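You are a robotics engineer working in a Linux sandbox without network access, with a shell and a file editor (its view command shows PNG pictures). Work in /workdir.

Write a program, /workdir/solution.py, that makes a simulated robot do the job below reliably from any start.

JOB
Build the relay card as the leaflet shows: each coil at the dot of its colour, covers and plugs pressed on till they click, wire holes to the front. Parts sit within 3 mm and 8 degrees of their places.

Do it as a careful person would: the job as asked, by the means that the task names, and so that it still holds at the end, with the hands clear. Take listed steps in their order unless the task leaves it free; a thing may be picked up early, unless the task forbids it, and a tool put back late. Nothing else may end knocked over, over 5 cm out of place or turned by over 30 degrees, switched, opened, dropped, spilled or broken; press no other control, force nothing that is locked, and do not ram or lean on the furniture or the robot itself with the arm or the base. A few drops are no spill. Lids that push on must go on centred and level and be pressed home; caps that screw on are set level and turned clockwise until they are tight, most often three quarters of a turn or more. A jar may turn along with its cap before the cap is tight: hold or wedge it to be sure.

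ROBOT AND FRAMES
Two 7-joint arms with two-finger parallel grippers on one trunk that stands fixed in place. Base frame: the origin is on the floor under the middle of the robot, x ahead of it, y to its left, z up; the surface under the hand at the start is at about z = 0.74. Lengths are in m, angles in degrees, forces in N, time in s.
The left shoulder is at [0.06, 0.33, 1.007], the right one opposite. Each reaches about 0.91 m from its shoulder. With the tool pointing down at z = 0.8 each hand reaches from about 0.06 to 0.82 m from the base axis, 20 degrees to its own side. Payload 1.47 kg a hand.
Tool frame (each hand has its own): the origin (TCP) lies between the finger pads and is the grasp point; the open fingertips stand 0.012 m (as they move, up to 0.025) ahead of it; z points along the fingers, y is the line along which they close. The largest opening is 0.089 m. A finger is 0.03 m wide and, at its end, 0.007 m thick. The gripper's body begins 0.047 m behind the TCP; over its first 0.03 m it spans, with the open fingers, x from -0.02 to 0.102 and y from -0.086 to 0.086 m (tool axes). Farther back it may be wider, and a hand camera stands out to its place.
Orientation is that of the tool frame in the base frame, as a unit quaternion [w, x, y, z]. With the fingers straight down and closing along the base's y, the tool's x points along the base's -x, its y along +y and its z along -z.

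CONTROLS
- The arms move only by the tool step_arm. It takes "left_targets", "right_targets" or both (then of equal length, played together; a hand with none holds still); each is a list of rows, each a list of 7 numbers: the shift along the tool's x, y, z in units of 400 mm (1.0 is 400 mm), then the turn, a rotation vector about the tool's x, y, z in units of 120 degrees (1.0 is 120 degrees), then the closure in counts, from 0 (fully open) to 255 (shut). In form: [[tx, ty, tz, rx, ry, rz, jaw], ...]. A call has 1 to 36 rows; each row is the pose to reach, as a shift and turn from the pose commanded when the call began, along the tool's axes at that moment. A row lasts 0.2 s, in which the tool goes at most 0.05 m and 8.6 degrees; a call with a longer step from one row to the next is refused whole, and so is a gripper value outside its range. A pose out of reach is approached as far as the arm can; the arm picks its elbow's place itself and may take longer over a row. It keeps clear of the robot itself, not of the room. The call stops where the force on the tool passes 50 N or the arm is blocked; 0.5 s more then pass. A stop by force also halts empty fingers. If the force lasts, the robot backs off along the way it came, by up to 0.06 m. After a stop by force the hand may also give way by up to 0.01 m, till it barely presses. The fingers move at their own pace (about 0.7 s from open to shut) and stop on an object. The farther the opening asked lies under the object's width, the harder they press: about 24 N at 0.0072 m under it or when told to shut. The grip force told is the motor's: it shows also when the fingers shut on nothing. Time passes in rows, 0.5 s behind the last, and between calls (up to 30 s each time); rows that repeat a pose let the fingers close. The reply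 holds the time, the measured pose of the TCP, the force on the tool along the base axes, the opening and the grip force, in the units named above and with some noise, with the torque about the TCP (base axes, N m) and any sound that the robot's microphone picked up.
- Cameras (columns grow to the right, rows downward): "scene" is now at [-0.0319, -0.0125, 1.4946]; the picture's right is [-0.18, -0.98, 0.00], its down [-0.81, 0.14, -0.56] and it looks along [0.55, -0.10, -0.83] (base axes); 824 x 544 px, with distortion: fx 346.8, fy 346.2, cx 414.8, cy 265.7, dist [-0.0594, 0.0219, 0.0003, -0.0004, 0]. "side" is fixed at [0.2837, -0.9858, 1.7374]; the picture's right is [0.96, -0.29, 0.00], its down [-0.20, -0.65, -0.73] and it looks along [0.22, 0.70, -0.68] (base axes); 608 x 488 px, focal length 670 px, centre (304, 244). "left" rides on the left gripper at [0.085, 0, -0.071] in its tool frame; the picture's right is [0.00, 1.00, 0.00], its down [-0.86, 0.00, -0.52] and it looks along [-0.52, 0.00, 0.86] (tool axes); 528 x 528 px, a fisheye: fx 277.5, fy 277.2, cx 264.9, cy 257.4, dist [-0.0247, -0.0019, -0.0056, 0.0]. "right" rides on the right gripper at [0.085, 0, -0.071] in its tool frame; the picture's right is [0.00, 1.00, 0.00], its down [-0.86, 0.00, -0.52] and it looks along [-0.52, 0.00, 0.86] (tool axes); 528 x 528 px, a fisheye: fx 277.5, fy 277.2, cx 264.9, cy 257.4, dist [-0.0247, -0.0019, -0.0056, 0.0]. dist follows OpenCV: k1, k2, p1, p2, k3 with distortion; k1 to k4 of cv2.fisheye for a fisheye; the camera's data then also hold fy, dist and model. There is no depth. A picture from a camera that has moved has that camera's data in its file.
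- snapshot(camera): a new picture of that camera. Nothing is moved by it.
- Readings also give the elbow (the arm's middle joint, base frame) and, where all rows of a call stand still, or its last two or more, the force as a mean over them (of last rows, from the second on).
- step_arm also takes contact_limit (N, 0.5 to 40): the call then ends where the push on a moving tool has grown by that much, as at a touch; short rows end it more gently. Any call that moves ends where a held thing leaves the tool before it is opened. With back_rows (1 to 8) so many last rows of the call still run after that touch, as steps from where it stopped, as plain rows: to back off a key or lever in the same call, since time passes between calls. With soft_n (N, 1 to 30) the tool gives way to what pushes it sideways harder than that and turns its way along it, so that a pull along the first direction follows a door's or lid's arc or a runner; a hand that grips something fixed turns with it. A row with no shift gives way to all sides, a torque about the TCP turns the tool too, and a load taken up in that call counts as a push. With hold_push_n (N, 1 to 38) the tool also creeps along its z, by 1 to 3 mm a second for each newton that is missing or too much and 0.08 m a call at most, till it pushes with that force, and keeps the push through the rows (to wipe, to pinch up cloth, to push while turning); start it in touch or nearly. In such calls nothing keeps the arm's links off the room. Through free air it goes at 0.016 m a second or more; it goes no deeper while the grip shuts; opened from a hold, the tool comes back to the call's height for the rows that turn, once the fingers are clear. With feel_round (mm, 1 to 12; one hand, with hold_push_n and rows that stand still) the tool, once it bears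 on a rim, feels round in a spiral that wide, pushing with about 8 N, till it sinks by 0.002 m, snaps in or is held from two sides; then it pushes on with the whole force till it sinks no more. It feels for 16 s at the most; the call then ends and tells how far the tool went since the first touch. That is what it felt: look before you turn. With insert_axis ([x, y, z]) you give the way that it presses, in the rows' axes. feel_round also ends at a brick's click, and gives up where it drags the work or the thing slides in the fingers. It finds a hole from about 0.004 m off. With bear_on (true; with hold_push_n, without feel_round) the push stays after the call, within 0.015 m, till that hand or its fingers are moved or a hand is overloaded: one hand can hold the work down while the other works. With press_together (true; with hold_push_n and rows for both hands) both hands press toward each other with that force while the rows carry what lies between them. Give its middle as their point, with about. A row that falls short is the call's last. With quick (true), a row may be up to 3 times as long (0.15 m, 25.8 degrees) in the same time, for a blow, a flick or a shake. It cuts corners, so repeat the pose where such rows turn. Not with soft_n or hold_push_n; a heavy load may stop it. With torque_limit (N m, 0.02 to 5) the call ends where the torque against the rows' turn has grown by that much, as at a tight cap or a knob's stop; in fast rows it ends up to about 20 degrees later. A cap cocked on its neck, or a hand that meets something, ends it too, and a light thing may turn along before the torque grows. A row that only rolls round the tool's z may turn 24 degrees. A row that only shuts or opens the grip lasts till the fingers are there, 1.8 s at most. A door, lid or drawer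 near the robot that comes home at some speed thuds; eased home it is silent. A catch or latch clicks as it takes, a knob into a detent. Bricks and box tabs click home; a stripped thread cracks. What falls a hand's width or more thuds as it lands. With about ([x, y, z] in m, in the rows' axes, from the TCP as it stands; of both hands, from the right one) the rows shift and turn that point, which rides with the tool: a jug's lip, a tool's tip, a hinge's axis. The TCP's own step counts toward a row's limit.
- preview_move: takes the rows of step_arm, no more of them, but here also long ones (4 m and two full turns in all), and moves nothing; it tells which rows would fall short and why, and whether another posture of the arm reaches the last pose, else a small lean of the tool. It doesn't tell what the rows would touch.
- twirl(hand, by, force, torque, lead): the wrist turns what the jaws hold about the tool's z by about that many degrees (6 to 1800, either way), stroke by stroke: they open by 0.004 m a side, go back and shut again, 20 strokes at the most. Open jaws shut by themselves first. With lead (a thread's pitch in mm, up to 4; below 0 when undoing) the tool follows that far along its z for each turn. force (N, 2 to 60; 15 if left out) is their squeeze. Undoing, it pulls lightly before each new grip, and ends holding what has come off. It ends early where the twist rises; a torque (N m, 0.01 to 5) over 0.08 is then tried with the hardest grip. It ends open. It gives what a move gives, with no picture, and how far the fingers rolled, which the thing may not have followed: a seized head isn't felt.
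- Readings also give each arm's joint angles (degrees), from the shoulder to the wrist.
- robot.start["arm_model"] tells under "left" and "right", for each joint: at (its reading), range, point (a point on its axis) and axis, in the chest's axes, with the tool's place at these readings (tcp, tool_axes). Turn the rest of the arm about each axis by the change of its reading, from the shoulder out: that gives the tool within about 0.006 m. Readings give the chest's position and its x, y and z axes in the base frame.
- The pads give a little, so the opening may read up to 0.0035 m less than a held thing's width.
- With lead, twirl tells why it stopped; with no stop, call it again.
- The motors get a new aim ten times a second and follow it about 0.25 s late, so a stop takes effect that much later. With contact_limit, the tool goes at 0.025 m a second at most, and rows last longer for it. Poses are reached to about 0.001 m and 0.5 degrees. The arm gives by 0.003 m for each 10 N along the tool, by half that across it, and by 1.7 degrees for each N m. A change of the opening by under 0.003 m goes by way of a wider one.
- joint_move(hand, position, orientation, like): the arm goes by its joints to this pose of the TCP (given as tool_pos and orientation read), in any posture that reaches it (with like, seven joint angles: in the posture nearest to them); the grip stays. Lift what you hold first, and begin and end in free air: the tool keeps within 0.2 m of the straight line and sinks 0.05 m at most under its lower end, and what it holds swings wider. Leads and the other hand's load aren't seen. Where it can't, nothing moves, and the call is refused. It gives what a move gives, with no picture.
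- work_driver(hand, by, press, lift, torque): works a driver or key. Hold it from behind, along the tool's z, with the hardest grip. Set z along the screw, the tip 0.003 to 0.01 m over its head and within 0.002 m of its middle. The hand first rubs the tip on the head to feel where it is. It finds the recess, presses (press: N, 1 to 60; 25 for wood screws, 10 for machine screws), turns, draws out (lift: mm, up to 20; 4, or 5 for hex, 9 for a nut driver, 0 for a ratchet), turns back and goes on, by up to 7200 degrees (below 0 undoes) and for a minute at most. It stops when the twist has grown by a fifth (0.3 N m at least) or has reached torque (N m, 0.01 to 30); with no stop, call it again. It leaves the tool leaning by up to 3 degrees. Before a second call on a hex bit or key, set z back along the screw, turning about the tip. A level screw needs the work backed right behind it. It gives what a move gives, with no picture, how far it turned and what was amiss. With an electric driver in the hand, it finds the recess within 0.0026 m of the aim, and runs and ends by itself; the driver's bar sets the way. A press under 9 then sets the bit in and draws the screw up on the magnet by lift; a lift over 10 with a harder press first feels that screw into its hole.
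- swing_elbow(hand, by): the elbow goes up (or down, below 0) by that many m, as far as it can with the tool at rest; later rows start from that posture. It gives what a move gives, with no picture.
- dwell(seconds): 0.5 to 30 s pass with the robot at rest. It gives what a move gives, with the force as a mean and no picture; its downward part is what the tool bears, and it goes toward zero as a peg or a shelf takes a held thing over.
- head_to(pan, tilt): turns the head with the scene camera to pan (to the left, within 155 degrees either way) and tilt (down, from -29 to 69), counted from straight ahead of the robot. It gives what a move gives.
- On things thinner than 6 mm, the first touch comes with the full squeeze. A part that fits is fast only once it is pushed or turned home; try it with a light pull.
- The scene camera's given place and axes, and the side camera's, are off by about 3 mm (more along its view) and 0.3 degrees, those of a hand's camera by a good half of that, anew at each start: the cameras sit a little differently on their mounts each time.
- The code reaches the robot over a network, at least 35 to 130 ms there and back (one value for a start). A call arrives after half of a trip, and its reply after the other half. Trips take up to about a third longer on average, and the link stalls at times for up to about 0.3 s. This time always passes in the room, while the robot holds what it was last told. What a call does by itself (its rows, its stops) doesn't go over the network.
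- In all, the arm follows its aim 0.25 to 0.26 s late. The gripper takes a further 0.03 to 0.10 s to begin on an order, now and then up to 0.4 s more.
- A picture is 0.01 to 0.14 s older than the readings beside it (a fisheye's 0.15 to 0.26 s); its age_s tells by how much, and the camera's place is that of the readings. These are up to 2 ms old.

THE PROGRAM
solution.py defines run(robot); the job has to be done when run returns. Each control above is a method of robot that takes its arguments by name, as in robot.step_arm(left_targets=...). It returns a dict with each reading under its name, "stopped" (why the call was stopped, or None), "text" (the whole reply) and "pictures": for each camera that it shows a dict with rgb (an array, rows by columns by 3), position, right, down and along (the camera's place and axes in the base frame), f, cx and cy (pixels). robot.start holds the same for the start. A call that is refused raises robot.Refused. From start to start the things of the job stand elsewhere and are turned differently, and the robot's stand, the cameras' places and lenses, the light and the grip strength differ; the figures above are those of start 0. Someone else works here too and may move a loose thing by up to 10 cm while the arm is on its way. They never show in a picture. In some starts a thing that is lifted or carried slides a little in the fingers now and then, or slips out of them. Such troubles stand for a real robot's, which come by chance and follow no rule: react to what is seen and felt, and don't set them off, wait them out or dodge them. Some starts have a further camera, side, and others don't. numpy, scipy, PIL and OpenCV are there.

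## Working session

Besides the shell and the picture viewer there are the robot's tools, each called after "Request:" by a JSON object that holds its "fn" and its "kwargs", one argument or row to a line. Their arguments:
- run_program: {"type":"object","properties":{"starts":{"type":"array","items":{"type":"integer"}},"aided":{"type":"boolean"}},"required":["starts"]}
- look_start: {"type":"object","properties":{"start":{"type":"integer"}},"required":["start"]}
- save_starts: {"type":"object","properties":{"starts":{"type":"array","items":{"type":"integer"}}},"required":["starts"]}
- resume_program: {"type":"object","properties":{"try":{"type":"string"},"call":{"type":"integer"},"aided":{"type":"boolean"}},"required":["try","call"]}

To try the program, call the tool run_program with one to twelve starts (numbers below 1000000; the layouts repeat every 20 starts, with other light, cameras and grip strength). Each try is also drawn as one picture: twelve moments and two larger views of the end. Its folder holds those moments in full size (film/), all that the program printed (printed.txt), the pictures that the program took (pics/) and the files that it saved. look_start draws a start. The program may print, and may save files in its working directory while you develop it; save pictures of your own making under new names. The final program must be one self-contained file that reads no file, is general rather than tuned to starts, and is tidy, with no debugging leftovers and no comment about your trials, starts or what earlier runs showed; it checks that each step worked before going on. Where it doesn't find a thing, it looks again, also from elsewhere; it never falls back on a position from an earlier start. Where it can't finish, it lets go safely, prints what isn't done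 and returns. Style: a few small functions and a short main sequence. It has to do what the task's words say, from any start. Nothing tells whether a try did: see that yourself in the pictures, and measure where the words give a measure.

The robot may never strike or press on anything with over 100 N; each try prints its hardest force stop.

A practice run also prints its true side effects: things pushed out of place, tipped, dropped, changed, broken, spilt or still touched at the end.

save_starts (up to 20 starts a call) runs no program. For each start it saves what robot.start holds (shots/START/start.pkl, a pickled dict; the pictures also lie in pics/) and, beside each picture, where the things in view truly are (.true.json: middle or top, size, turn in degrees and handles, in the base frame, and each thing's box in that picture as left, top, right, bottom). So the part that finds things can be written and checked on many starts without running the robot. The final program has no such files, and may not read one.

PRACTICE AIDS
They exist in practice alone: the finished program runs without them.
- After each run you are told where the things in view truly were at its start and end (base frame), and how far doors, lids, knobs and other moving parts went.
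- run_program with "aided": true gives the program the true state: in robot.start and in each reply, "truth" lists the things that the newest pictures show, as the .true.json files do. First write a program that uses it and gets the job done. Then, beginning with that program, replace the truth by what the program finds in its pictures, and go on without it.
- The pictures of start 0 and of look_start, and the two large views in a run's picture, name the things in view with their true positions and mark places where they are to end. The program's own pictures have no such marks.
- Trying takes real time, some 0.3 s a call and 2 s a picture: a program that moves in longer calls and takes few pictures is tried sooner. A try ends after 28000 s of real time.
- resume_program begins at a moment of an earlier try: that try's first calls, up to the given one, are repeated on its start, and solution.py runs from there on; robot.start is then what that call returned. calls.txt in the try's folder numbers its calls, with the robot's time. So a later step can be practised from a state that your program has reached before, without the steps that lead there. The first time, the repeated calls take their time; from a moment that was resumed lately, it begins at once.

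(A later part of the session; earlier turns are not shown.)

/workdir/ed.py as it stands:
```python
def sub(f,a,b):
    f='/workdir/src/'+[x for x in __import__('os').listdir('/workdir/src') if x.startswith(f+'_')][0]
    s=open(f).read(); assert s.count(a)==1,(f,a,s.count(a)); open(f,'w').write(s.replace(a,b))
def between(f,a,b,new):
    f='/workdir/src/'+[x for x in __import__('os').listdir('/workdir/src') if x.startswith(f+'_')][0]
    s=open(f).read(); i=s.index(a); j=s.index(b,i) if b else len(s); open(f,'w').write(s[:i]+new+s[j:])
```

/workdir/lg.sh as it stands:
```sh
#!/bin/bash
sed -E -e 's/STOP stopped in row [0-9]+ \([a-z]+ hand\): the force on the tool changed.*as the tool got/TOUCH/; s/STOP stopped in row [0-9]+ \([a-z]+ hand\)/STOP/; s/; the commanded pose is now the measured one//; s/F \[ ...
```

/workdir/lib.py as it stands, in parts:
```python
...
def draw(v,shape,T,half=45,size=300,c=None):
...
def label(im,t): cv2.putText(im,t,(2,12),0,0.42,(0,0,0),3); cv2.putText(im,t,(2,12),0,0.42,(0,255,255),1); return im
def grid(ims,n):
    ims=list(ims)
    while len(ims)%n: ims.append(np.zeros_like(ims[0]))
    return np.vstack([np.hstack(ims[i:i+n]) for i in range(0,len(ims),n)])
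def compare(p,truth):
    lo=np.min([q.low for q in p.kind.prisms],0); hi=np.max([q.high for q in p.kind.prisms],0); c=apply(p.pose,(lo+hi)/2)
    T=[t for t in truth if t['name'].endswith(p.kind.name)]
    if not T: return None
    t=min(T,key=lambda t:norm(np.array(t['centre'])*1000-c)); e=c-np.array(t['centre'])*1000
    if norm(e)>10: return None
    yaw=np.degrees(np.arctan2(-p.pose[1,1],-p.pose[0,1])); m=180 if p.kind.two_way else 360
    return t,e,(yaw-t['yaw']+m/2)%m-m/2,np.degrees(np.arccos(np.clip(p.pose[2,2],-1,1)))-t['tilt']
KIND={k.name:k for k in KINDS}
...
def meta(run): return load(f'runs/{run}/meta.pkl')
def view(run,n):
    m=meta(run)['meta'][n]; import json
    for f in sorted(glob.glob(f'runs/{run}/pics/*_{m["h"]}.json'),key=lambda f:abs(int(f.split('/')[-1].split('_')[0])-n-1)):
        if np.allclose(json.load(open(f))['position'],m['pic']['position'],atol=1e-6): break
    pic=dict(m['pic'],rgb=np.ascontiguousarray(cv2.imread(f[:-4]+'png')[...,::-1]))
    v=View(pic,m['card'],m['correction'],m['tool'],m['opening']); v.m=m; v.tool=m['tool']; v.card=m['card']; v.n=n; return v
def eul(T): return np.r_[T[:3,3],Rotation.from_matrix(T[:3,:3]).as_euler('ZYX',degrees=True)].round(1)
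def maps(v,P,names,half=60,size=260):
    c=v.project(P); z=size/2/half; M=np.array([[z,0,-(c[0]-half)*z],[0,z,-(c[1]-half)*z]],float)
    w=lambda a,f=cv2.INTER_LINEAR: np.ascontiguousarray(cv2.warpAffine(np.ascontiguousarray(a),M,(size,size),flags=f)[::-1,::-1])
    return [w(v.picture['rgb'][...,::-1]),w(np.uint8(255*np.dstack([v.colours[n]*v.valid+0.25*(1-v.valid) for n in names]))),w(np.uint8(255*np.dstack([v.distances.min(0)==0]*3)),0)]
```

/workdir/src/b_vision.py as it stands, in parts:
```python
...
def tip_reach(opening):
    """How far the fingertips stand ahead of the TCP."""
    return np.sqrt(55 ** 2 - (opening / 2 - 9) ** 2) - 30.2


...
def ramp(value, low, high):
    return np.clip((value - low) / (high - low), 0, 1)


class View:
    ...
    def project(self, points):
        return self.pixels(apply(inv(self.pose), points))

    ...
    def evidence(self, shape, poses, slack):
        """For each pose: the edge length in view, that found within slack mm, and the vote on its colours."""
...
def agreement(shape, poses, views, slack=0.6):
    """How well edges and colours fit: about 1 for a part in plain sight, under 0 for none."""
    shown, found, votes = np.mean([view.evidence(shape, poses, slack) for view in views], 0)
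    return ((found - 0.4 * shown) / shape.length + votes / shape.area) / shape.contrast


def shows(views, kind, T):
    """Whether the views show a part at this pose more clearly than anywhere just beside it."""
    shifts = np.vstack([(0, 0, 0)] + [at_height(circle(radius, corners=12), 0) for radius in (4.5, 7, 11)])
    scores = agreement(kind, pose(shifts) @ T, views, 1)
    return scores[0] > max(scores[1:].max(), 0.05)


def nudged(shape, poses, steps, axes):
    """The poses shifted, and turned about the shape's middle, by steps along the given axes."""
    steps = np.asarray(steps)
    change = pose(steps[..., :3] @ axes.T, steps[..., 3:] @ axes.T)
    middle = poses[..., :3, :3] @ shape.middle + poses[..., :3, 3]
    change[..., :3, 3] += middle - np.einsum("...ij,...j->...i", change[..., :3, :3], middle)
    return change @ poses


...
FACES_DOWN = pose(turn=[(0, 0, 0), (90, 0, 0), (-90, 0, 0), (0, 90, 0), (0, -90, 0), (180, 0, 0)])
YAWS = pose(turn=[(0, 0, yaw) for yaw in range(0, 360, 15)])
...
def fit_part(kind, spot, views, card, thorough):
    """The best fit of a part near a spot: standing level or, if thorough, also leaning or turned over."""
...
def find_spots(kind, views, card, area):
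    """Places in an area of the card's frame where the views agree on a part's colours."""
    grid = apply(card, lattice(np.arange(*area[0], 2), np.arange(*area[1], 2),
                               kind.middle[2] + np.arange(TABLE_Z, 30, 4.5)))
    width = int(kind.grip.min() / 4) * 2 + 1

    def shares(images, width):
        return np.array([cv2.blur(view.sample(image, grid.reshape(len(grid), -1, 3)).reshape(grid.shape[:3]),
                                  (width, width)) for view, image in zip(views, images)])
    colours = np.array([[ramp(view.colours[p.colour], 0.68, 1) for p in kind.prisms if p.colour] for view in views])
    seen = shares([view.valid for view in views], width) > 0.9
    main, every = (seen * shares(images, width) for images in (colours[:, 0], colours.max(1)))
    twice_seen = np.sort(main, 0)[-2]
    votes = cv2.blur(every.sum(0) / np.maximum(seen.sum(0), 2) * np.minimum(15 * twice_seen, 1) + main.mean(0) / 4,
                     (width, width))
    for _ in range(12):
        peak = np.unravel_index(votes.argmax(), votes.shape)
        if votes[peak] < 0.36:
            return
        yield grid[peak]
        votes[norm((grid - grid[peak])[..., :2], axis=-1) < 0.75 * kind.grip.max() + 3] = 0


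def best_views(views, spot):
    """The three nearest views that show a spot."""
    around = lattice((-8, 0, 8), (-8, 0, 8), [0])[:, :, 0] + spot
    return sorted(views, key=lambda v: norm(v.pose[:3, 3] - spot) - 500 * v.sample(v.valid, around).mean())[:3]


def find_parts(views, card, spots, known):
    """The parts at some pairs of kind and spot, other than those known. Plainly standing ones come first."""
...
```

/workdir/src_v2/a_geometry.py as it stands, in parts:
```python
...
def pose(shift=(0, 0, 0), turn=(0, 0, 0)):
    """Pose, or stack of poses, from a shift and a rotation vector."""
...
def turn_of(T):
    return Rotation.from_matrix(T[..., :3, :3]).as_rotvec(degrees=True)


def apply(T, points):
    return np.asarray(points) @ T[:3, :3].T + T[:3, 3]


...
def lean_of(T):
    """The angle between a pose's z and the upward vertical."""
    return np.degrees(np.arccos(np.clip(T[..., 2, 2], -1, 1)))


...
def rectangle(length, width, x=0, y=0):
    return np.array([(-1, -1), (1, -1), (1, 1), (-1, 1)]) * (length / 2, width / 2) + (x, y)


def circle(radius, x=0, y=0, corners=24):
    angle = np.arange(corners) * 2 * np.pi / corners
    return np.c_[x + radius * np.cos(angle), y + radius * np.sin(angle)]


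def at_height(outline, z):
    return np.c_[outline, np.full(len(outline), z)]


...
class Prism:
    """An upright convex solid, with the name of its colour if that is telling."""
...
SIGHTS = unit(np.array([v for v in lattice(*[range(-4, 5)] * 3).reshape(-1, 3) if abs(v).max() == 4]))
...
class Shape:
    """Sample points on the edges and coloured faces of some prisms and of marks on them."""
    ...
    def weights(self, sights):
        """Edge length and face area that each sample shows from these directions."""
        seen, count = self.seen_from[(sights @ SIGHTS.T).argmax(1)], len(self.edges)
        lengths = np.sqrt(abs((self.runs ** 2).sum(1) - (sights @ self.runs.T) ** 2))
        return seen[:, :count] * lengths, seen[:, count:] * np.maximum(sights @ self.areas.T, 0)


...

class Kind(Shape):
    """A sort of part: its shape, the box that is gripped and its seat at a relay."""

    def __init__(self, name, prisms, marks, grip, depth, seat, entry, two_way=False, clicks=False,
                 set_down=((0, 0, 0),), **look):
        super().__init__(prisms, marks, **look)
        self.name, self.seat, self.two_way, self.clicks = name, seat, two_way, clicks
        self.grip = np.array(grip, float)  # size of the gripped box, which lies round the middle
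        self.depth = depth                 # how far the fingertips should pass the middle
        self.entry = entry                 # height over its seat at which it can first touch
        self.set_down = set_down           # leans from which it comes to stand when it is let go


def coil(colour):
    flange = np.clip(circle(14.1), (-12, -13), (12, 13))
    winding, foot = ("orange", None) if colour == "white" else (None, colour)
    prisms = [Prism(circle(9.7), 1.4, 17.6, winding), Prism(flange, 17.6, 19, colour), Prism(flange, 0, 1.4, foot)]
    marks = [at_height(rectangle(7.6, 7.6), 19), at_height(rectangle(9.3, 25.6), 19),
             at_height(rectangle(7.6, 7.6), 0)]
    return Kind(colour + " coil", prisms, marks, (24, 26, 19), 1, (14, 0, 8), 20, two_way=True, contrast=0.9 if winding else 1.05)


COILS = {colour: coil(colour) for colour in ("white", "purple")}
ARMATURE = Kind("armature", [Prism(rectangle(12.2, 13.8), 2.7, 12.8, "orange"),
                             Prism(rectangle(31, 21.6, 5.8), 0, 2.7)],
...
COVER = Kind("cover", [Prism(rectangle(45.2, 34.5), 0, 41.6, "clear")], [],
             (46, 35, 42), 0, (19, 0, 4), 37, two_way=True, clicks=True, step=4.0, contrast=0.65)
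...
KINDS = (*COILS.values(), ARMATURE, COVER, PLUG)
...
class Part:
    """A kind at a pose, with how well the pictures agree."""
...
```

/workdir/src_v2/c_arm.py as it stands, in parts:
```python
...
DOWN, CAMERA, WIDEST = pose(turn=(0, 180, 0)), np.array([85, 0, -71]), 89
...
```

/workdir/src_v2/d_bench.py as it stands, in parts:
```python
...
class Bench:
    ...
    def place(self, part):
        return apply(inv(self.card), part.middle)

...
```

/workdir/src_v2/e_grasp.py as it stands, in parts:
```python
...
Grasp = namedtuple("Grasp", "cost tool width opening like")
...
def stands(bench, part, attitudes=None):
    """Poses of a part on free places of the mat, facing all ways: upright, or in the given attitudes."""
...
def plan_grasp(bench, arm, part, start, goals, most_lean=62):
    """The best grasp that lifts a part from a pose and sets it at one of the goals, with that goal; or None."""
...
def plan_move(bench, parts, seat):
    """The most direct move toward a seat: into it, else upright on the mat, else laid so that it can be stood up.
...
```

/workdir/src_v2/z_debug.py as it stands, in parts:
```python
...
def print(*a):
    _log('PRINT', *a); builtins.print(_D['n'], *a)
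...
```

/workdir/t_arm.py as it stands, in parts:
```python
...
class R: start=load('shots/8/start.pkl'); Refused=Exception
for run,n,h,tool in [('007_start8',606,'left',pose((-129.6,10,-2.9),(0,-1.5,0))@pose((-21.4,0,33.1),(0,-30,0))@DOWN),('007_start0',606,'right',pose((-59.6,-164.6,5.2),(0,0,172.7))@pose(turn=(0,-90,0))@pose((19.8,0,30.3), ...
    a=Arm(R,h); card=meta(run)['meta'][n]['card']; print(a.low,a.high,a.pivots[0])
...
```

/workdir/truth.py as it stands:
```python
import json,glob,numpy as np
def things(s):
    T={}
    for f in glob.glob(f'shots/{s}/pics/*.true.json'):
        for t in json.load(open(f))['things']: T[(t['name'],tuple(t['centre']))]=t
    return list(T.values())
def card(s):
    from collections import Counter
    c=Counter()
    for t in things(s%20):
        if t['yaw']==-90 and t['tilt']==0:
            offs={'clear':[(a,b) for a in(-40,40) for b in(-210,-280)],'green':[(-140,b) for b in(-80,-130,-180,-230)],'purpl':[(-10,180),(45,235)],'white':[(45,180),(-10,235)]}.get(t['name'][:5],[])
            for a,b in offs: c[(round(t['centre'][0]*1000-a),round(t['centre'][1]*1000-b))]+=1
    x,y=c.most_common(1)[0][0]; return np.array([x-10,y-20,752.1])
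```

```bash
cd /workdir && ./lg.sh 009_start36 | sed -n '/^== 704/,/^ 792 /p' | grep -vE "snap|shows" | cut -c1-170 | sed -n '1,8p;58,90p'; cat > t_cov.py <<'E'
from lib import *
import re
ims=[]
for run,ns,P in [('009_start36',[707,710,713,716],(-45,-170,14)),('009_start36',[733,736,764,767],(-133,10,18)),('009_start36',[502,505],(-29,-190,18)),('009_start24',[794,797],None)]:
    for n in ns:
        n=min(meta(run)['meta'],key=lambda k:abs(k-n)); v=view(run,n)
        Q=apply(v.card,P) if P else apply([T for k,T in v.m['loose'] if k=='cover'][0],COVER.middle)
        m=maps(v,Q,['clear']*3,half=75,size=380)
        im=m[0].astype(float); im=np.uint8(np.clip((im-np.median(im))*2.5+128,0,255))
        ims.append(label(im,f'{run[-2:]} {n}'))
cv2.imwrite('v/cov1.png',grid(ims,4))
E
python t_cov.py
```

```text
== 704 fill cover(19.0 -90.0 4.0|0 0 0.0)1.00
> plan_move -> [cover(-31.8 -154.6 19.8|-132.9 90.0 0)1.10 right G[1.5 (-17.1 0 37.9|0.0 -45.0 0) w34.5 o46] (-135.0 10.0 -3.0|0 0 0.0) False] cpu0.1
 705 1435s r j (-10.7 -127.1 81.3|135.2 -0.1 -0.1) w0.0 g23 J[26, 20, 0, 114, 0, 46, 71] d0 
 706 1436s r s (-10.7 -127.1 81.3|135.4 -0.1 -0.1) w0.0 g22 
 708 1439s r j (-88.6 -205.3 80.7|135.4 -0.1 -0.1) w0.0 g22 J[23, 3, -2, 138, 0, 39, 66] d2 
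 709 1440s r s (-88.6 -205.3 80.8|135.4 -0.1 -0.1) w0.0 g22 
> update [v707 v710] [cover(-59.8 -184.7 20.9|48.3 90.0 0)0.90] n 16 cpu3.2
> plan_move -> [cover(-59.8 -184.7 20.9|48.3 90.0 0)0.90 right G[1.5 (-17.1 0 37.9|0.0 -45.0 0) w34.5 o46] (-135.0 10.0 -3.0|0 0 0.0) False] cpu0.1
> set_down -> None cpu0.2
 759 1572s l s (-135.8 10.4 43.3|-0.1 -0.1 0) w45.9 g0 
 760 1573s l s (-136.1 11.3 67.8|-0.1 -0.1 0) w45.9 g0 
 761 1574s l s (-135.7 10.5 88.3|-0.1 -0.1 0) w45.9 g0 
> plan_move -> [cover(-135.0 10.0 -3.0|0 0 0.0)1.00 left G[0.0 (0 0 45.0|0.0 0 0) w34.5 o46] (19.0 -90.0 4.0|0 0 0.0) True] cpu0.0
 762 1580s l j (-178.0 45.0 80.8|-134.9 0 0.1) w45.9 g0 J[41, -1, -1, 143, 0, 38, 85] d1 
 763 1581s l s (-177.9 44.9 80.8|-134.9 0 0.1) w0.0 g23 
 765 1583s l j (-99.4 -32.6 80.5|-134.9 0 0.1) F [-0.3 -1. 0.9] w0.0 g23 J[42, 17, 0, 119, 0, 44, 86] d0 
 766 1585s l s (-99.4 -32.5 80.6|-134.9 0 0.1) w0.0 g23 
> update [v764 v767] [cover(-135.4 9.7 -2.2|-0.3 0 0)1.38] n 16 cpu1.4
> plan_move -> [cover(-135.3 9.7 -2.2|179.7 0 0)1.39 left G[0.0 (0 0 45.0|0.0 0 0) w34.5 o46] (19.0 -90.0 4.0|0 0 0.0) True] cpu0.0
 768 1590s l j (-135.2 10.2 89.4|179.9 -0.1 -0.1) w0.0 g23 J[36, 7, 4, 131, -1, 42, 40] d5 
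 769 1592s l s (-135.4 9.8 89.5|179.9 -0.1 -0.1) w45.6 g0 
 771 1594s l s (-135.2 10.6 67.4|179.9 -0.1 -0.1) F [-0.2 -0.2 -1.3] w45.6 g0 {'cont': 4} 
 772 1597s l s (-135.4 8.7 42.7|179.9 -0.1 -0.1) w45.6 g0 {'cont': 4} 
 774 1599s l s (-135.4 8.7 42.9|179.9 -0.1 -0.1) w34.8 g28 
 775 1601s l s (-135.1 10.0 62.7|179.9 0 0) w34.8 g27 {'cont': 12} 
> pick -> (0.1 0 -45.3|0 0.1 0) cpu0.4
 776 1602s l s (-135.5 9.8 102.5|179.9 -0.1 -0.1) w34.8 g28 
 777 1606s l j (18.4 -90.2 102.5|-0.2 -0.2 0.1) w34.8 g28 J[38, 38, 0, 82, 0, 60, -142] d0 
 778 1608s l s (19.1 -90.2 101.4|-0.2 -0.2 0.1) w34.8 g28 
 780 1610s l s (19.2 -90.2 87.1|-0.2 -0.1 0.1) w34.8 g28 {'cont': 4} TOUCH
> sink over 37.9
 781 1628s l s (22.5 -88.3 87.1|-0.7 -0.5 -0.2) F [-0.5 0.1 7.7] w34.8 g28 {'hold': 18, 'feel': 3} the left tool went since the first touch: [0.0034, 0.002, 0.0]
 783 1630s l s (22.0 -89.3 87.2|-0.3 0 0.2) w34.8 g28 {'cont': 4} TOUCH
> sink over 38.0
 784 1647s l s (15.7 -89.5 86.9|-0.3 -0.3 -0.7) F [-0.1 0. 7.7] w34.8 g28 {'hold': 18, 'feel': 6} the left tool went since the first touch: [-0.0063, 0.0, -0.0001]
 785 1651s l s (15.6 -84.8 121.4|-0.2 -0.1 0) w34.8 g28 {'cont': 12} 
 786 1652s l s (15.6 -84.7 121.0|-0.2 0 0) w34.8 g28 
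 788 1655s l s (16.7 -85.1 87.3|-0.2 -0.1 -0.1) F [1.2 0. 0.2] w34.8 g28 {'cont': 4} TOUCH
> sink over 83.6
 789 1656s l s (16.7 -85.1 87.2|-0.2 -0.1 0) w46.0 g0 
 790 1658s l s (15.1 -84.5 111.5|-0.2 -0.1 0) w46.0 g0 
```

View /workdir/v/cov1.png

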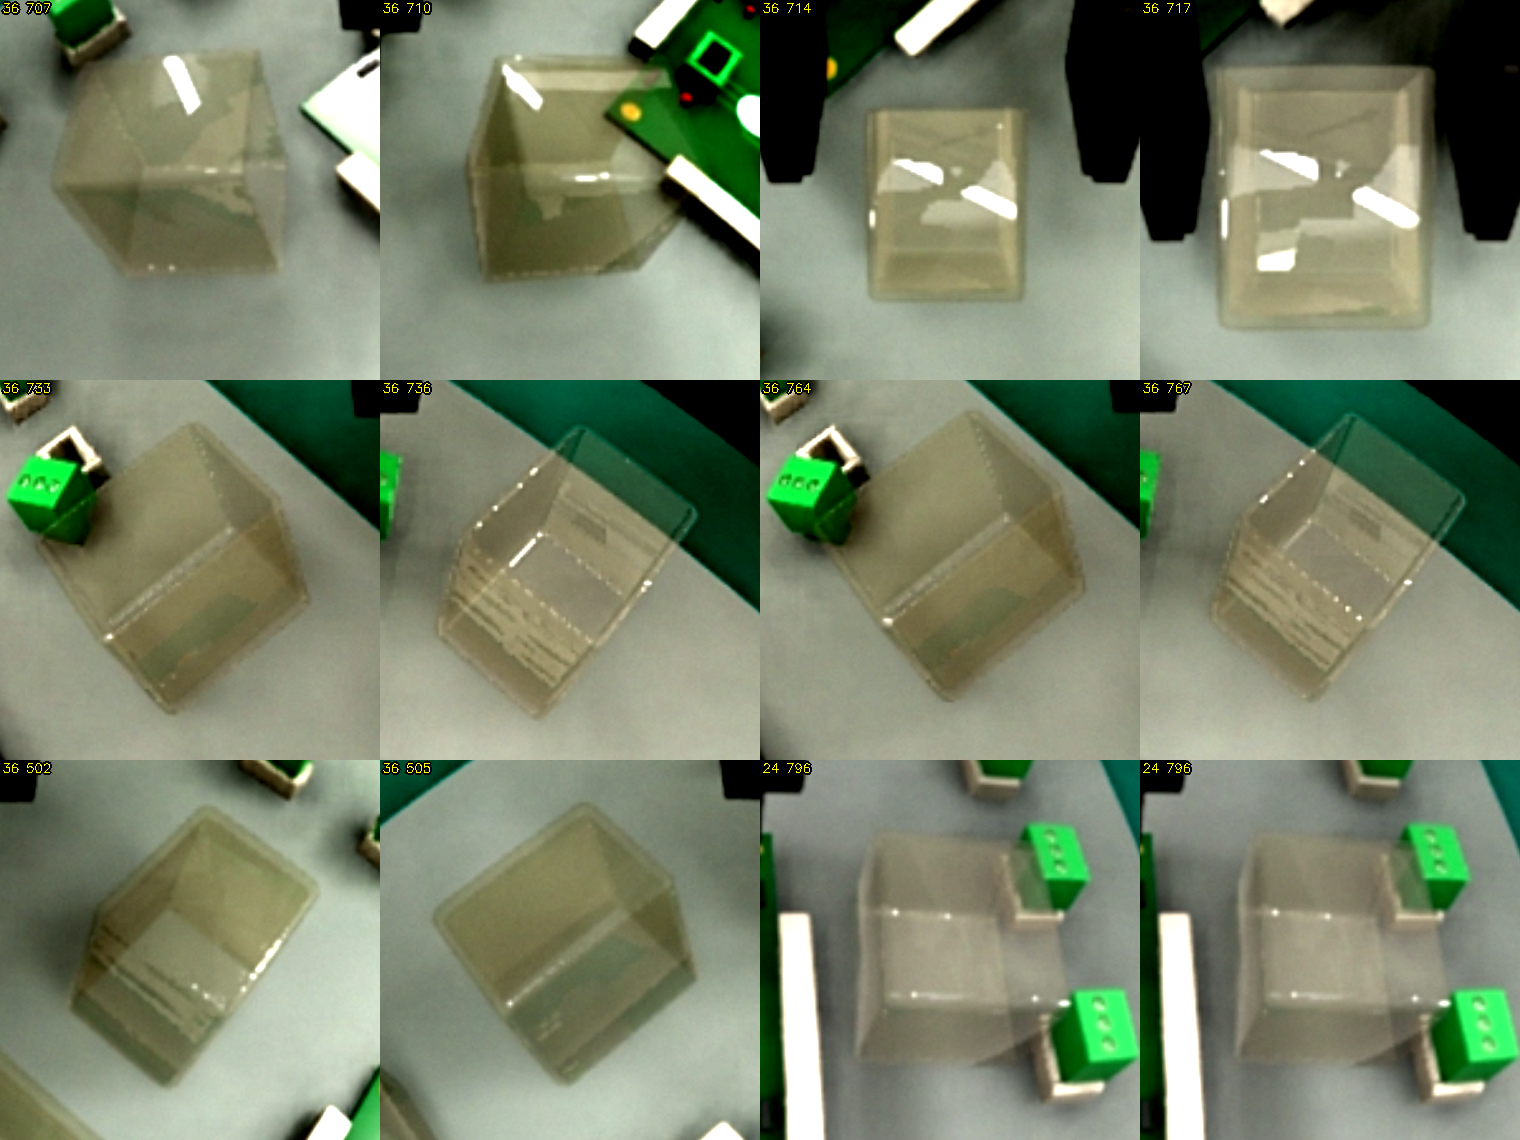

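```bash
cd /workdir && cat > t_cov.py <<'E'
from lib import *
ims=[]
for run,ns,P,k in [('009_start29',[149,158,169,178],(20,0,14),'purple coil'),('009_start32',[592,601,612,621],(34,1,9),'armature'),('009_start33',[121,130,133,127],(18,61,12),'purple coil')]:
    V=[view(run,n) for n in ns]; Q=apply(V[0].card,P); t=time.time(); f=fit_part(KIND[k],Q,best_views(V,Q),V[0].card,True)
    tr=min([t for v in V for t in v.m['truth']],key=lambda t:norm(np.array(t['centre'])*1000-Q))
    print(run,eul(inv(V[0].card)@f.pose),f.score,[v.n for v in best_views(V,Q)],tr['name'],apply(inv(V[0].card),np.array(tr['centre'])*1000),tr['yaw'],tr['tilt'])
    for v in V:
        m=maps(v,Q,['purple','green','orange'],half=50,size=190)
        ims+=[label(m[0],f'{run[-2:]} {v.n}'),draw(v,f.kind,f.pose,50,190,v.project(Q))]
cv2.imwrite('v/cov1.png',grid(ims,8))
E
python t_cov.py
```

```text
009_start29 [ 21.   -9.8  16.5 110.3 -76.4 168.7] 0.47007223772983386 [169, 158, 149] purple coil [20.41  0.32 13.67] 9.0 103
009_start32 [28.   2.7  4.   0.9  0.3 12.4] 0.6144891236467147 [612, 592, 621] relay armature [34.13  1.46  9.09] -89.0 12
009_start33 [17.7 62.4  2.8 76.2 -9.9  8.3] 0.7302663057339702 [130, 127, 121] purple coil [17.85 60.83 11.51] 169.0 13
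```

View /workdir/v/cov1.png

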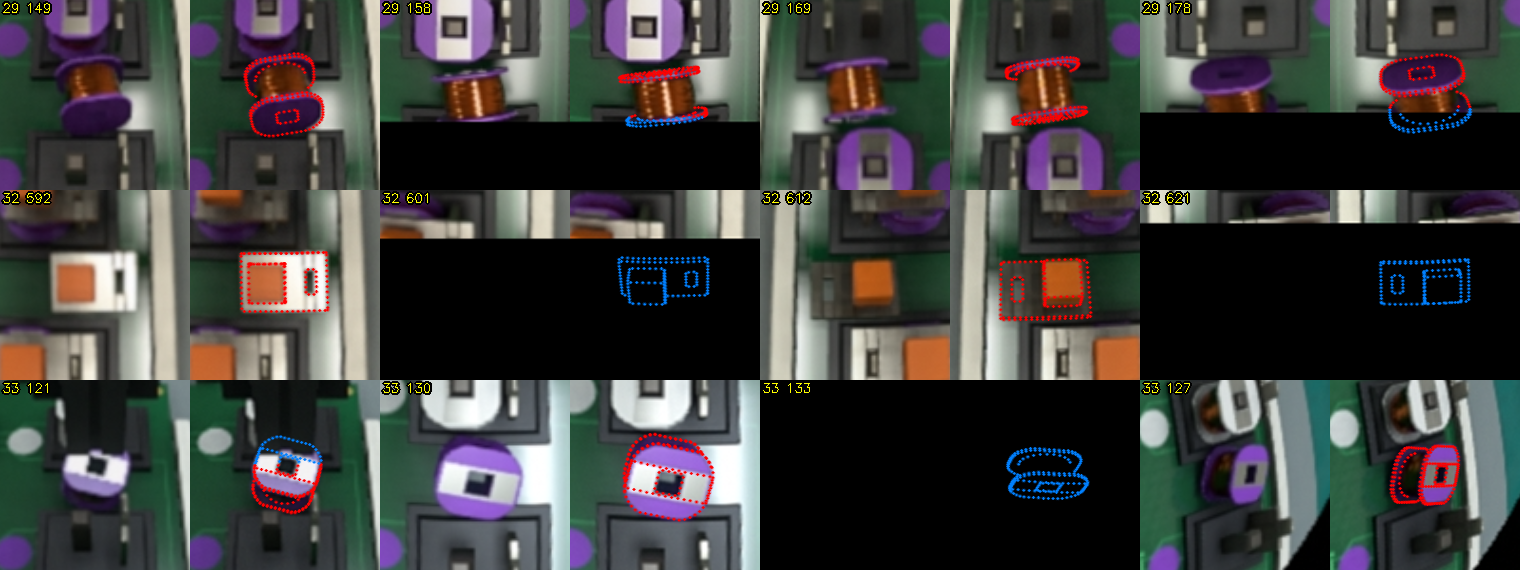

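```bash
cd /workdir && cat > t_pur.py <<'E'
from lib import *
import re
def mk(winding,foot,col='purple'):
    flange = np.clip(circle(14.1), (-12, -13), (12, 13))
    prisms = [Prism(circle(9.7), 1.4, 17.6, winding), Prism(flange, 17.6, 19, col), Prism(flange, 0, 1.4, foot)]
    marks = [at_height(rectangle(7.6, 7.6), 19), at_height(rectangle(9.3, 25.6), 19), at_height(rectangle(7.6, 7.6), 0)]
    return Shape(prisms,marks)
A,B=mk(None,'purple'),mk('orange','purple')
C=mk('orange','purple'); P=C.points[len(C.edges):]; C.areas[(P[:,2]>18.9)&(abs(P[:,0])<4.6)]=0; C.area=C.weights(SIGHTS)[1].sum(1).mean()
def rep(tag,T,V):
    o=[]
    for S in (A,B,C):
        s,f,c=np.mean([v.evidence(S,T,0.6) for v in V],0)[:,0]; o.append(c/S.area)
    e=(f-.4*s)/S.length; print(tag,'edges %.2f'%e,'total',np.round(np.array(o)+e,2),'lean %.0f'%lean_of(T))
for run in ['007_start0','007_start1','007_start8']+['009_start%d'%n for n in (24,29,32,33,36,39)]:
    seen=0
    for e in meta(run)['events']:
        if e[0]!='update': continue
        L=[x for x in e[3] if x[0]=='purple coil']
        if not L or seen>4: continue
        V=[view(run,n) for n in e[1]]
        for _,T,s in L: seen+=1; rep(f'{run} {e[1][0]} n{len(V)} {s:.2f}',T,best_views(V,apply(T,A.middle)))
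V=[view('009_start29',n) for n in (169,158,149)]; Q=apply(V[0].card,(20,0,14)); f=fit_part(KIND['purple coil'],Q,V,V[0].card,True); rep('lying',f.pose,V)
E
python t_pur.py | awk 'NR%2==1 || /lean [1-9]/'
```

```text
009_start24 55 n6 1.07 edges 0.56 total [1.07 0.89 0.86] lean 0
009_start24 73 n2 1.04 edges 0.55 total [1.04 0.89 0.88] lean 0
009_start24 119 n6 1.01 edges 0.53 total [1.   0.87 0.85] lean 0
009_start24 119 n6 0.87 edges 0.52 total [0.89 0.73 0.74] lean 15
009_start29 55 n6 1.05 edges 0.54 total [1.04 0.91 0.89] lean 0
009_start29 73 n2 1.07 edges 0.55 total [1.06 0.92 0.91] lean 0
009_start29 97 n2 1.15 edges 0.62 total [1.16 0.96 0.95] lean 0
009_start32 55 n6 1.00 edges 0.50 total [1.   0.82 0.8 ] lean 0
009_start32 73 n2 1.02 edges 0.52 total [1.02 0.87 0.87] lean 0
009_start32 139 n6 1.00 edges 0.49 total [0.99 0.81 0.79] lean 0
009_start33 55 n6 1.02 edges 0.54 total [1.01 0.89 0.88] lean 0
009_start33 73 n2 1.08 edges 0.56 total [1.07 0.95 0.94] lean 0
009_start33 97 n2 1.08 edges 0.58 total [1.09 0.9  0.9 ] lean 0
009_start36 55 n6 0.89 edges 0.42 total [0.81 0.7  0.71] lean 0
009_start36 73 n2 0.98 edges 0.54 total [0.99 0.81 0.85] lean 0
009_start36 103 n2 0.89 edges 0.51 total [0.88 0.79 0.86] lean 0
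009_start39 52 n6 0.87 edges 0.43 total [0.86 0.72 0.7 ] lean 0
009_start39 70 n2 1.01 edges 0.50 total [1.01 0.84 0.82] lean 0
lying edges 0.28 total [0.49 0.62 0.66] lean 103
```

```bash
cd /workdir && python - <<'E'
from ed import *
# ---- kit
between('a','class Kind(Shape):','COILS = {','''class Kind(Shape):
    """A sort of part: its shape, the box that is gripped and its seat at a relay."""

    def __init__(self, name, colour, prisms, marks, grip, depth, seat, entry, two_way=False, clicks=False,
                 set_down=((0, 0, 0),), **look):
        super().__init__(prisms, marks, **look)
        self.name, self.seat, self.two_way, self.clicks = name, seat, two_way, clicks
        self.colour = colour               # the colour that gives it away
        self.grip = np.array(grip, float)  # size of the gripped box, which lies round the middle
        self.depth = depth                 # how far the fingertips should pass the middle
        self.entry = entry                 # height over its seat at which it can first touch
        self.set_down = set_down           # leans from which it comes to stand when it is let go


def coil(colour):
    flange, white = np.clip(circle(14.1), (-12, -13), (12, 13)), colour == "white"
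    prisms = [Prism(circle(9.7), 1.4, 17.6, "orange"), Prism(flange, 17.6, 19, colour),
              Prism(flange, 0, 1.4, None if white else colour)]
    marks = [at_height(rectangle(7.6, 7.6), z) for z in (0, 19)] + [at_height(rectangle(9.3, 25.6), 19)]
    return Kind(colour + " coil", "orange" if white else colour, prisms, marks,
                grip=(24, 26, 19), depth=1, seat=(14, 0, 8), entry=20, two_way=True, contrast=0.88)


''')
between('a','ARMATURE = Kind(','KINDS = ','''ARMATURE = Kind("armature", "orange",
                [Prism(rectangle(12.2, 13.8), 2.7, 12.8, "orange"), Prism(rectangle(31, 21.6, 5.8), 0, 2.7)],
                [at_height(rectangle(3.8, 9.3, 15.5), z) for z in (0, 2.7)],
                grip=(12, 14, 10), depth=3.5, seat=(14.3, 0, 28.5), entry=8,
                set_down=[(0, 0, 0), *at_height(circle(25, corners=4), 0)], contrast=1.2)
COVER = Kind("cover", "clear", [Prism(rectangle(45.2, 34.5), 0, 41.6, "clear")], [],
             grip=(46, 35, 42), depth=0, seat=(19, 0, 4), entry=27, two_way=True, clicks=True, step=4.0, contrast=0.65)
PLUG = Kind("plug", "green",
            [Prism(rectangle(14.8, 17.7), 8.2, 24, "green"), Prism(rectangle(7, 14, 1.5), 0, 8.2, "green")],
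            [np.roll(at_height(rectangle(3.7, 5, y, 13.8), -7.4), 1, 1) for y in (-5.3, 0, 5.3)]
            + [at_height(circle(1.7, 1, y, 6), 24) for y in (-5.3, 0, 5.3)],
            grip=(15, 18, 16), depth=5, seat=(-39.5, 0, 1), entry=8, clicks=True,
            set_down=[(0, -1.5, 0)], step=1.7, contrast=0.68)
''')
# ---- vision
sub('b','''    colours = np.array([[ramp(view.colours[p.colour], 0.68, 1) for p in kind.prisms if p.colour] for view in views])
''','''    names = [kind.colour] + [p.colour for p in kind.prisms if p.colour not in (None, kind.colour)]
    colours = np.array([[ramp(view.colours[name], 0.68, 1) for name in names] for view in views])
''')
between('b','def shows(','def nudged','''def shows(views, kind, T, margin):
    """Whether the views show a part at this pose, and by some margin better than anywhere just beside it."""
    shifts = np.vstack([(0, 0, 0)] + [at_height(circle(radius, corners=12), 0) for radius in (4.5, 7, 11)])
    scores = agreement(kind, pose(shifts) @ T, views, 1)
    return scores[0] > max(scores[1:].max() + margin, 0.05)


''')
E
cat > t_false.py <<'E'
"""all candidate fits in surveys, with truth"""
import os; os.environ['OMP_NUM_THREADS']=os.environ['OPENBLAS_NUM_THREADS']='1'
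import lib; from lib import *
import sys
cv2.setNumThreads(1); lib.FOUND=0.3
for run in sys.argv[1:]:
    E=[e for e in meta(run)['events'] if e[0]=='update' and len(e[1])>2][:6]
    for e in E:
        V=[view(run,n) for n in e[1]]; card=V[0].card; seated=[Part(KIND[k],T) for k,T in V[-1].m['seated']]
        spots=[(k,s) for k in KINDS for s in find_spots(k,V,card,e[2])]; t0=time.time()
        new=find_parts(V,card,spots,seated); truth=list({(t['name'],tuple(t['centre'])):t for v in V for t in v.m['truth']}.values()); hit=[]; ok=[]
        for p in new:
            r=compare(p,truth)
            if not r: print(run,e[1][0],'FALSE',p.kind.name,eul(inv(card)@p.pose),round(p.score,2)); continue
            hit.append(r[0]); ok.append('%s%.2f'%(p.kind.name[:2],p.score))
            if norm(r[1])>3.5 or abs(r[3])>7 or (r[0]['tilt']<40 and abs(r[2])>8): print(run,e[1][0],'OFF',p.kind.name,eul(inv(card)@p.pose),round(p.score,2),r[1].round(1),round(r[2]),'tilt',r[0]['tilt'],'yaw',r[0]['yaw'])
        for t in truth:
            c2=np.array(t['centre'])*1000; q=apply(inv(card),c2)
            if t not in hit and all(lo+12<u<hi-12 for u,(lo,hi) in zip(q,e[2])) and all(norm(c2-p.middle)>10 or not t['name'].endswith(p.kind.name) for p in seated+new): print(run,e[1][0],'MISS',t['name'],q.round(),t['tilt'])
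        print(run,e[1][0],len(spots),'spots %.0fs'%(time.time()-t0),*ok,flush=True)
E
(python t_false.py 009_start24 009_start29 009_start32 > o1.txt 2>&1 &) ; (python t_false.py 009_start33 009_start36 009_start39 > o2.txt 2>&1 &); sleep 2
```

```text
(no output)
```

```bash
cd /workdir && python - <<'E'
from ed import *
between('e','Grasp = ','def hover','''Grasp = namedtuple("Grasp", "cost tool width opening like")
Move = namedtuple("Move", "part arm grasp goal final")


def grasps_along(kind, attitudes, asides):
    """Ways to hold a part between the pads, with a cost for a poorer hold or less play.

    The tool's pose is in the part's frame; like is the index of the first grasp with the same attitude.
    """
    options = []
    for frame in pose(kind.middle) @ attitudes.reshape(-1, 4, 4):
        (x, y, z), like = apply(inv(frame), kind.points).T, len(options)
        for aside, shallow in itertools.product(sorted(asides, key=abs), (0, 0.15, 0.35, 0.65, 1)):
            depth = kind.depth - shallow * kind.grip[2]
            outside = np.maximum(abs(x - aside) - 15, z - depth)
            held, near = y[outside < -1.3 - 2 * shallow ** 2], y[outside < 1.3]
            width = len(held) and np.ptp(held)
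            if width and width > max(np.ptp(near) - 0.5, norm(kind.grip * frame[:3, 1]) - 1.2):
                tool = frame @ pose((aside, held.min() + width / 2, depth - tip_reach(width)))
                cost = 0.4 * abs(aside) + 60 * shallow ** 2 + (180 - lean_of(frame)) / 30 + skew_of(tool) / 3
                options += [Grasp(cost + 6 - play / 2, tool, width, round(width + play), like) for play in (12, 6)]
    return options


def skew_of(tool):
    """The angle between the line along which the fingers close and the part's nearest axis."""
    return np.degrees(np.arccos(min(abs(tool[:3, 1]).max(), 1)))


@functools.lru_cache
def square_grasps(kind):
    """Grasps with the pads flat on two sides of the part."""
    pitches = pose(turn=[(0, pitch, 0) for pitch in range(15, 361, 15)])
    return grasps_along(kind, YAWS[[0, 12, 6, 18], None] @ pitches, range(-10, 11, 5))


def pinches(part, card):
    """Grasps from above, however the part lies, to get it out of a tight place."""
    attitudes = pose(turn=turn_of(inv(part.pose) @ card)) @ pose(turn=[(0, 0, 0), (0, -30, 0)])[:, None] @ YAWS @ DOWN
    return grasps_along(part.kind, attitudes, np.linspace(-12, 12, 17))


''')
between('e','def plan_grasp','    poses = np','''def plan_grasp(bench, arm, part, start, goals, options, most_lean=62):
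    """The best grasp that lifts a part from a pose and sets it at one of the goals, with that goal; or None."""
    solids = bench.solids(without=part)
''')
between('e','    @functools.cache\n    def leads_on','    best, plan','''    @functools.cache
    def leads_on(goal):
        return lean_of(goals[goal]) < 45 or options is not square_grasps(part.kind) or any(
            plan_grasp(bench, other, part, goals[goal], stands(bench, part), options) for other in bench.arms)

''')
between('e','def plan_move',None,'''def plan_move(bench, parts, seat):
    """The most direct move of one of the parts toward a seat, or None."""
    seats = [seat.pose, seat.pose @ pose(turn=(0, 0, 180))][:1 + seat.kind.two_way]
    neighbours = [other for other in bench.loose if 0 < norm(other.middle - parts[0].middle) < 65]

    def seat_it(part):
        return seats, square_grasps(part.kind), 20

    def stand_it_up(part):
        return stands(bench, part), square_grasps(part.kind)

    def lay_it_down(part):
        return stands(bench, part, FACES_DOWN[1:5]), square_grasps(part.kind)

    def fish_it_out(part):
        return stands(bench, part, pose(turn=[turn_of(part.pose)])), pinches(part, bench.card)

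    for way, part in [*itertools.product((seat_it, stand_it_up, lay_it_down), parts),
                      *itertools.product([stand_it_up], neighbours), (fish_it_out, parts[0])]:
        choices = way(part)
        for arm in sorted(bench.arms, key=lambda arm: -arm.side * bench.place(part)[1]):
            plan = all(choices) and plan_grasp(bench, arm, part, part.pose, *choices)
            if plan:
                return Move(part, arm, *plan, way is seat_it)
    return None


''')
E
cat t_plan.py; cat o1.txt o2.txt
```

```text
import os; os.environ['OMP_NUM_THREADS']=os.environ['OPENBLAS_NUM_THREADS']='1'
from lib import *
import truth,sys
class Fake:
    class Refused(Exception): pass
    def __init__(s,n): s.start=load(f'shots/{n}/start.pkl'); s.step_arm=s.joint_move=None
def command(s,control,target,**k):
    if 'like' in k: s.joints=np.array(k['like'])
    else:
        j=s.solve(target,s.joints)
        if j is None: print('   SHORT',s.name,s.joints.round(),eul(target))
        else: s.joints=j
    s.aim=s.tool=target; s.opening=s.asked_opening; return dict(stopped=None)
Arm.command=command; Arm.look=lambda s,c:0
rng=np.random.default_rng(int(sys.argv[1]))
REST={'armature':[(110,0,0),(-110,0,0),(0,-110,0),(180,0,0),(0,146,0)]}
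for s in map(int,sys.argv[2:]):
    b=Bench(Fake(s)); b.card=pose(truth.card(s)); parts=[]
    b.tall=np.vstack([b.tall,boxes(b.card@pose((150,-100,-12),(0,18,0)),[Prism(rectangle(100,450,35),0,300)])])
    for t in truth.things(s):
        k=[k for k in KINDS if t['name'].endswith(k.name)][0]
        lo=np.min([q.low for q in k.prisms],0); hi=np.max([q.high for q in k.prisms],0)
        R=pose(turn=(0,0,t['yaw']+90))@pose(turn=(0,90*(t['tilt']>80),0))
        parts.append(Part(k,pose(np.array(t['centre'])*1000+[0,0,.4])@R@pose(-(lo+hi)/2),1))
    for a in b.arms: b.use(a)
    order=list(zip([COILS[c] for c in ('white','purple','purple','white')],RELAYS))+list(itertools.product((ARMATURE,COVER,PLUG),RELAYS))
    b.seats=[Part(k,b.card@pose(np.add(k.seat,(0,y,0)))) for k,y in order]
    for i in (rng.integers(0,4),rng.integers(4,8),rng.integers(4,8),rng.integers(8,12),15,15):
        seat=b.seats[i]; k=seat.kind; b.seated=b.seats[:i]; b.loose=[p for p in parts if KINDS.index(p.kind)>max(1,KINDS.index(k))]
        R=pose(turn=REST[k.name][rng.integers(5)]) if k.name in REST else FACES_DOWN[rng.integers(1,6)]
        while 1:
            x,y=rng.uniform(-220,90),rng.uniform(-300,300); R2=pose(turn=(0,0,rng.uniform(0,360)))@R
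            T=b.card@pose((x,y,(MAT_Z if x>-190 else TABLE_Z)-apply(R2,k.edges)[:,2].min()))@R2
            if gaps(b.solids(),apply(T,k.edges)).min()>-.2: break
        p=Part(k,T); out=[]; t=time.time()
        try:
            for n in range(5):
                b.loose.append(p); m=plan_move(b,[p],seat); b.loose.remove(p); b.use(m.arm); b.look_at(m.part.middle,0)
                out.append('%s%d/%d>%d%s'%(m.arm.name[0],180-lean_of(m.part.pose@m.grasp.tool),180-lean_of(m.goal@m.grasp.tool),lean_of(m.goal),'' if m.part is p else ' NB'))
                b.travel(hover(m.part.pose@m.grasp.tool),m.grasp.opening); m.arm.move(raised(m.part.pose@m.grasp.tool,20))
                b.travel(raised(m.goal@m.grasp.tool,15),load=apply(inv(m.grasp.tool),k.points)); m.arm.move(hover(m.goal@m.grasp.tool))
                if m.final: break
                if m.part is p: p=Part(k,aligned(k,m.goal,np.array([0,0,1]))[0])
                else: b.loose.remove(m.part); b.loose.append(Part(m.part.kind,m.goal))
            else: out.append('LOOP')
        except Setback as e: out.append('FAIL '+str(e))
        print(s,k.name,round(x),round(y),round(lean_of(T)),*out,'t%.0f'%(time.time()-t),flush=True)
009_start24 35 FALSE plug [-36.9 -89.4  16.4   0.    0.  180. ] 0.48
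009_start24 35 FALSE plug [ -34.8  -29.3   15.3 -179.2  -14.   178.9] 0.33
009_start24 35 29 spots 33s co1.24 co1.10 ar1.09 co1.06 co1.01 pl0.93 pl0.89 pl0.88 pl0.86
009_start33 35 FALSE cover [  13.7 -190.    -2.8  180.    -0.    -0. ] 0.41
009_start33 35 FALSE plug [-40.5 -88.9  14.6   0.3 -10.8 178.5] 0.38
009_start33 35 30 spots 31s co1.28 co1.18 co1.12 ar1.05 co1.05 pl0.94 pl0.91 pl0.90 pl0.87
```

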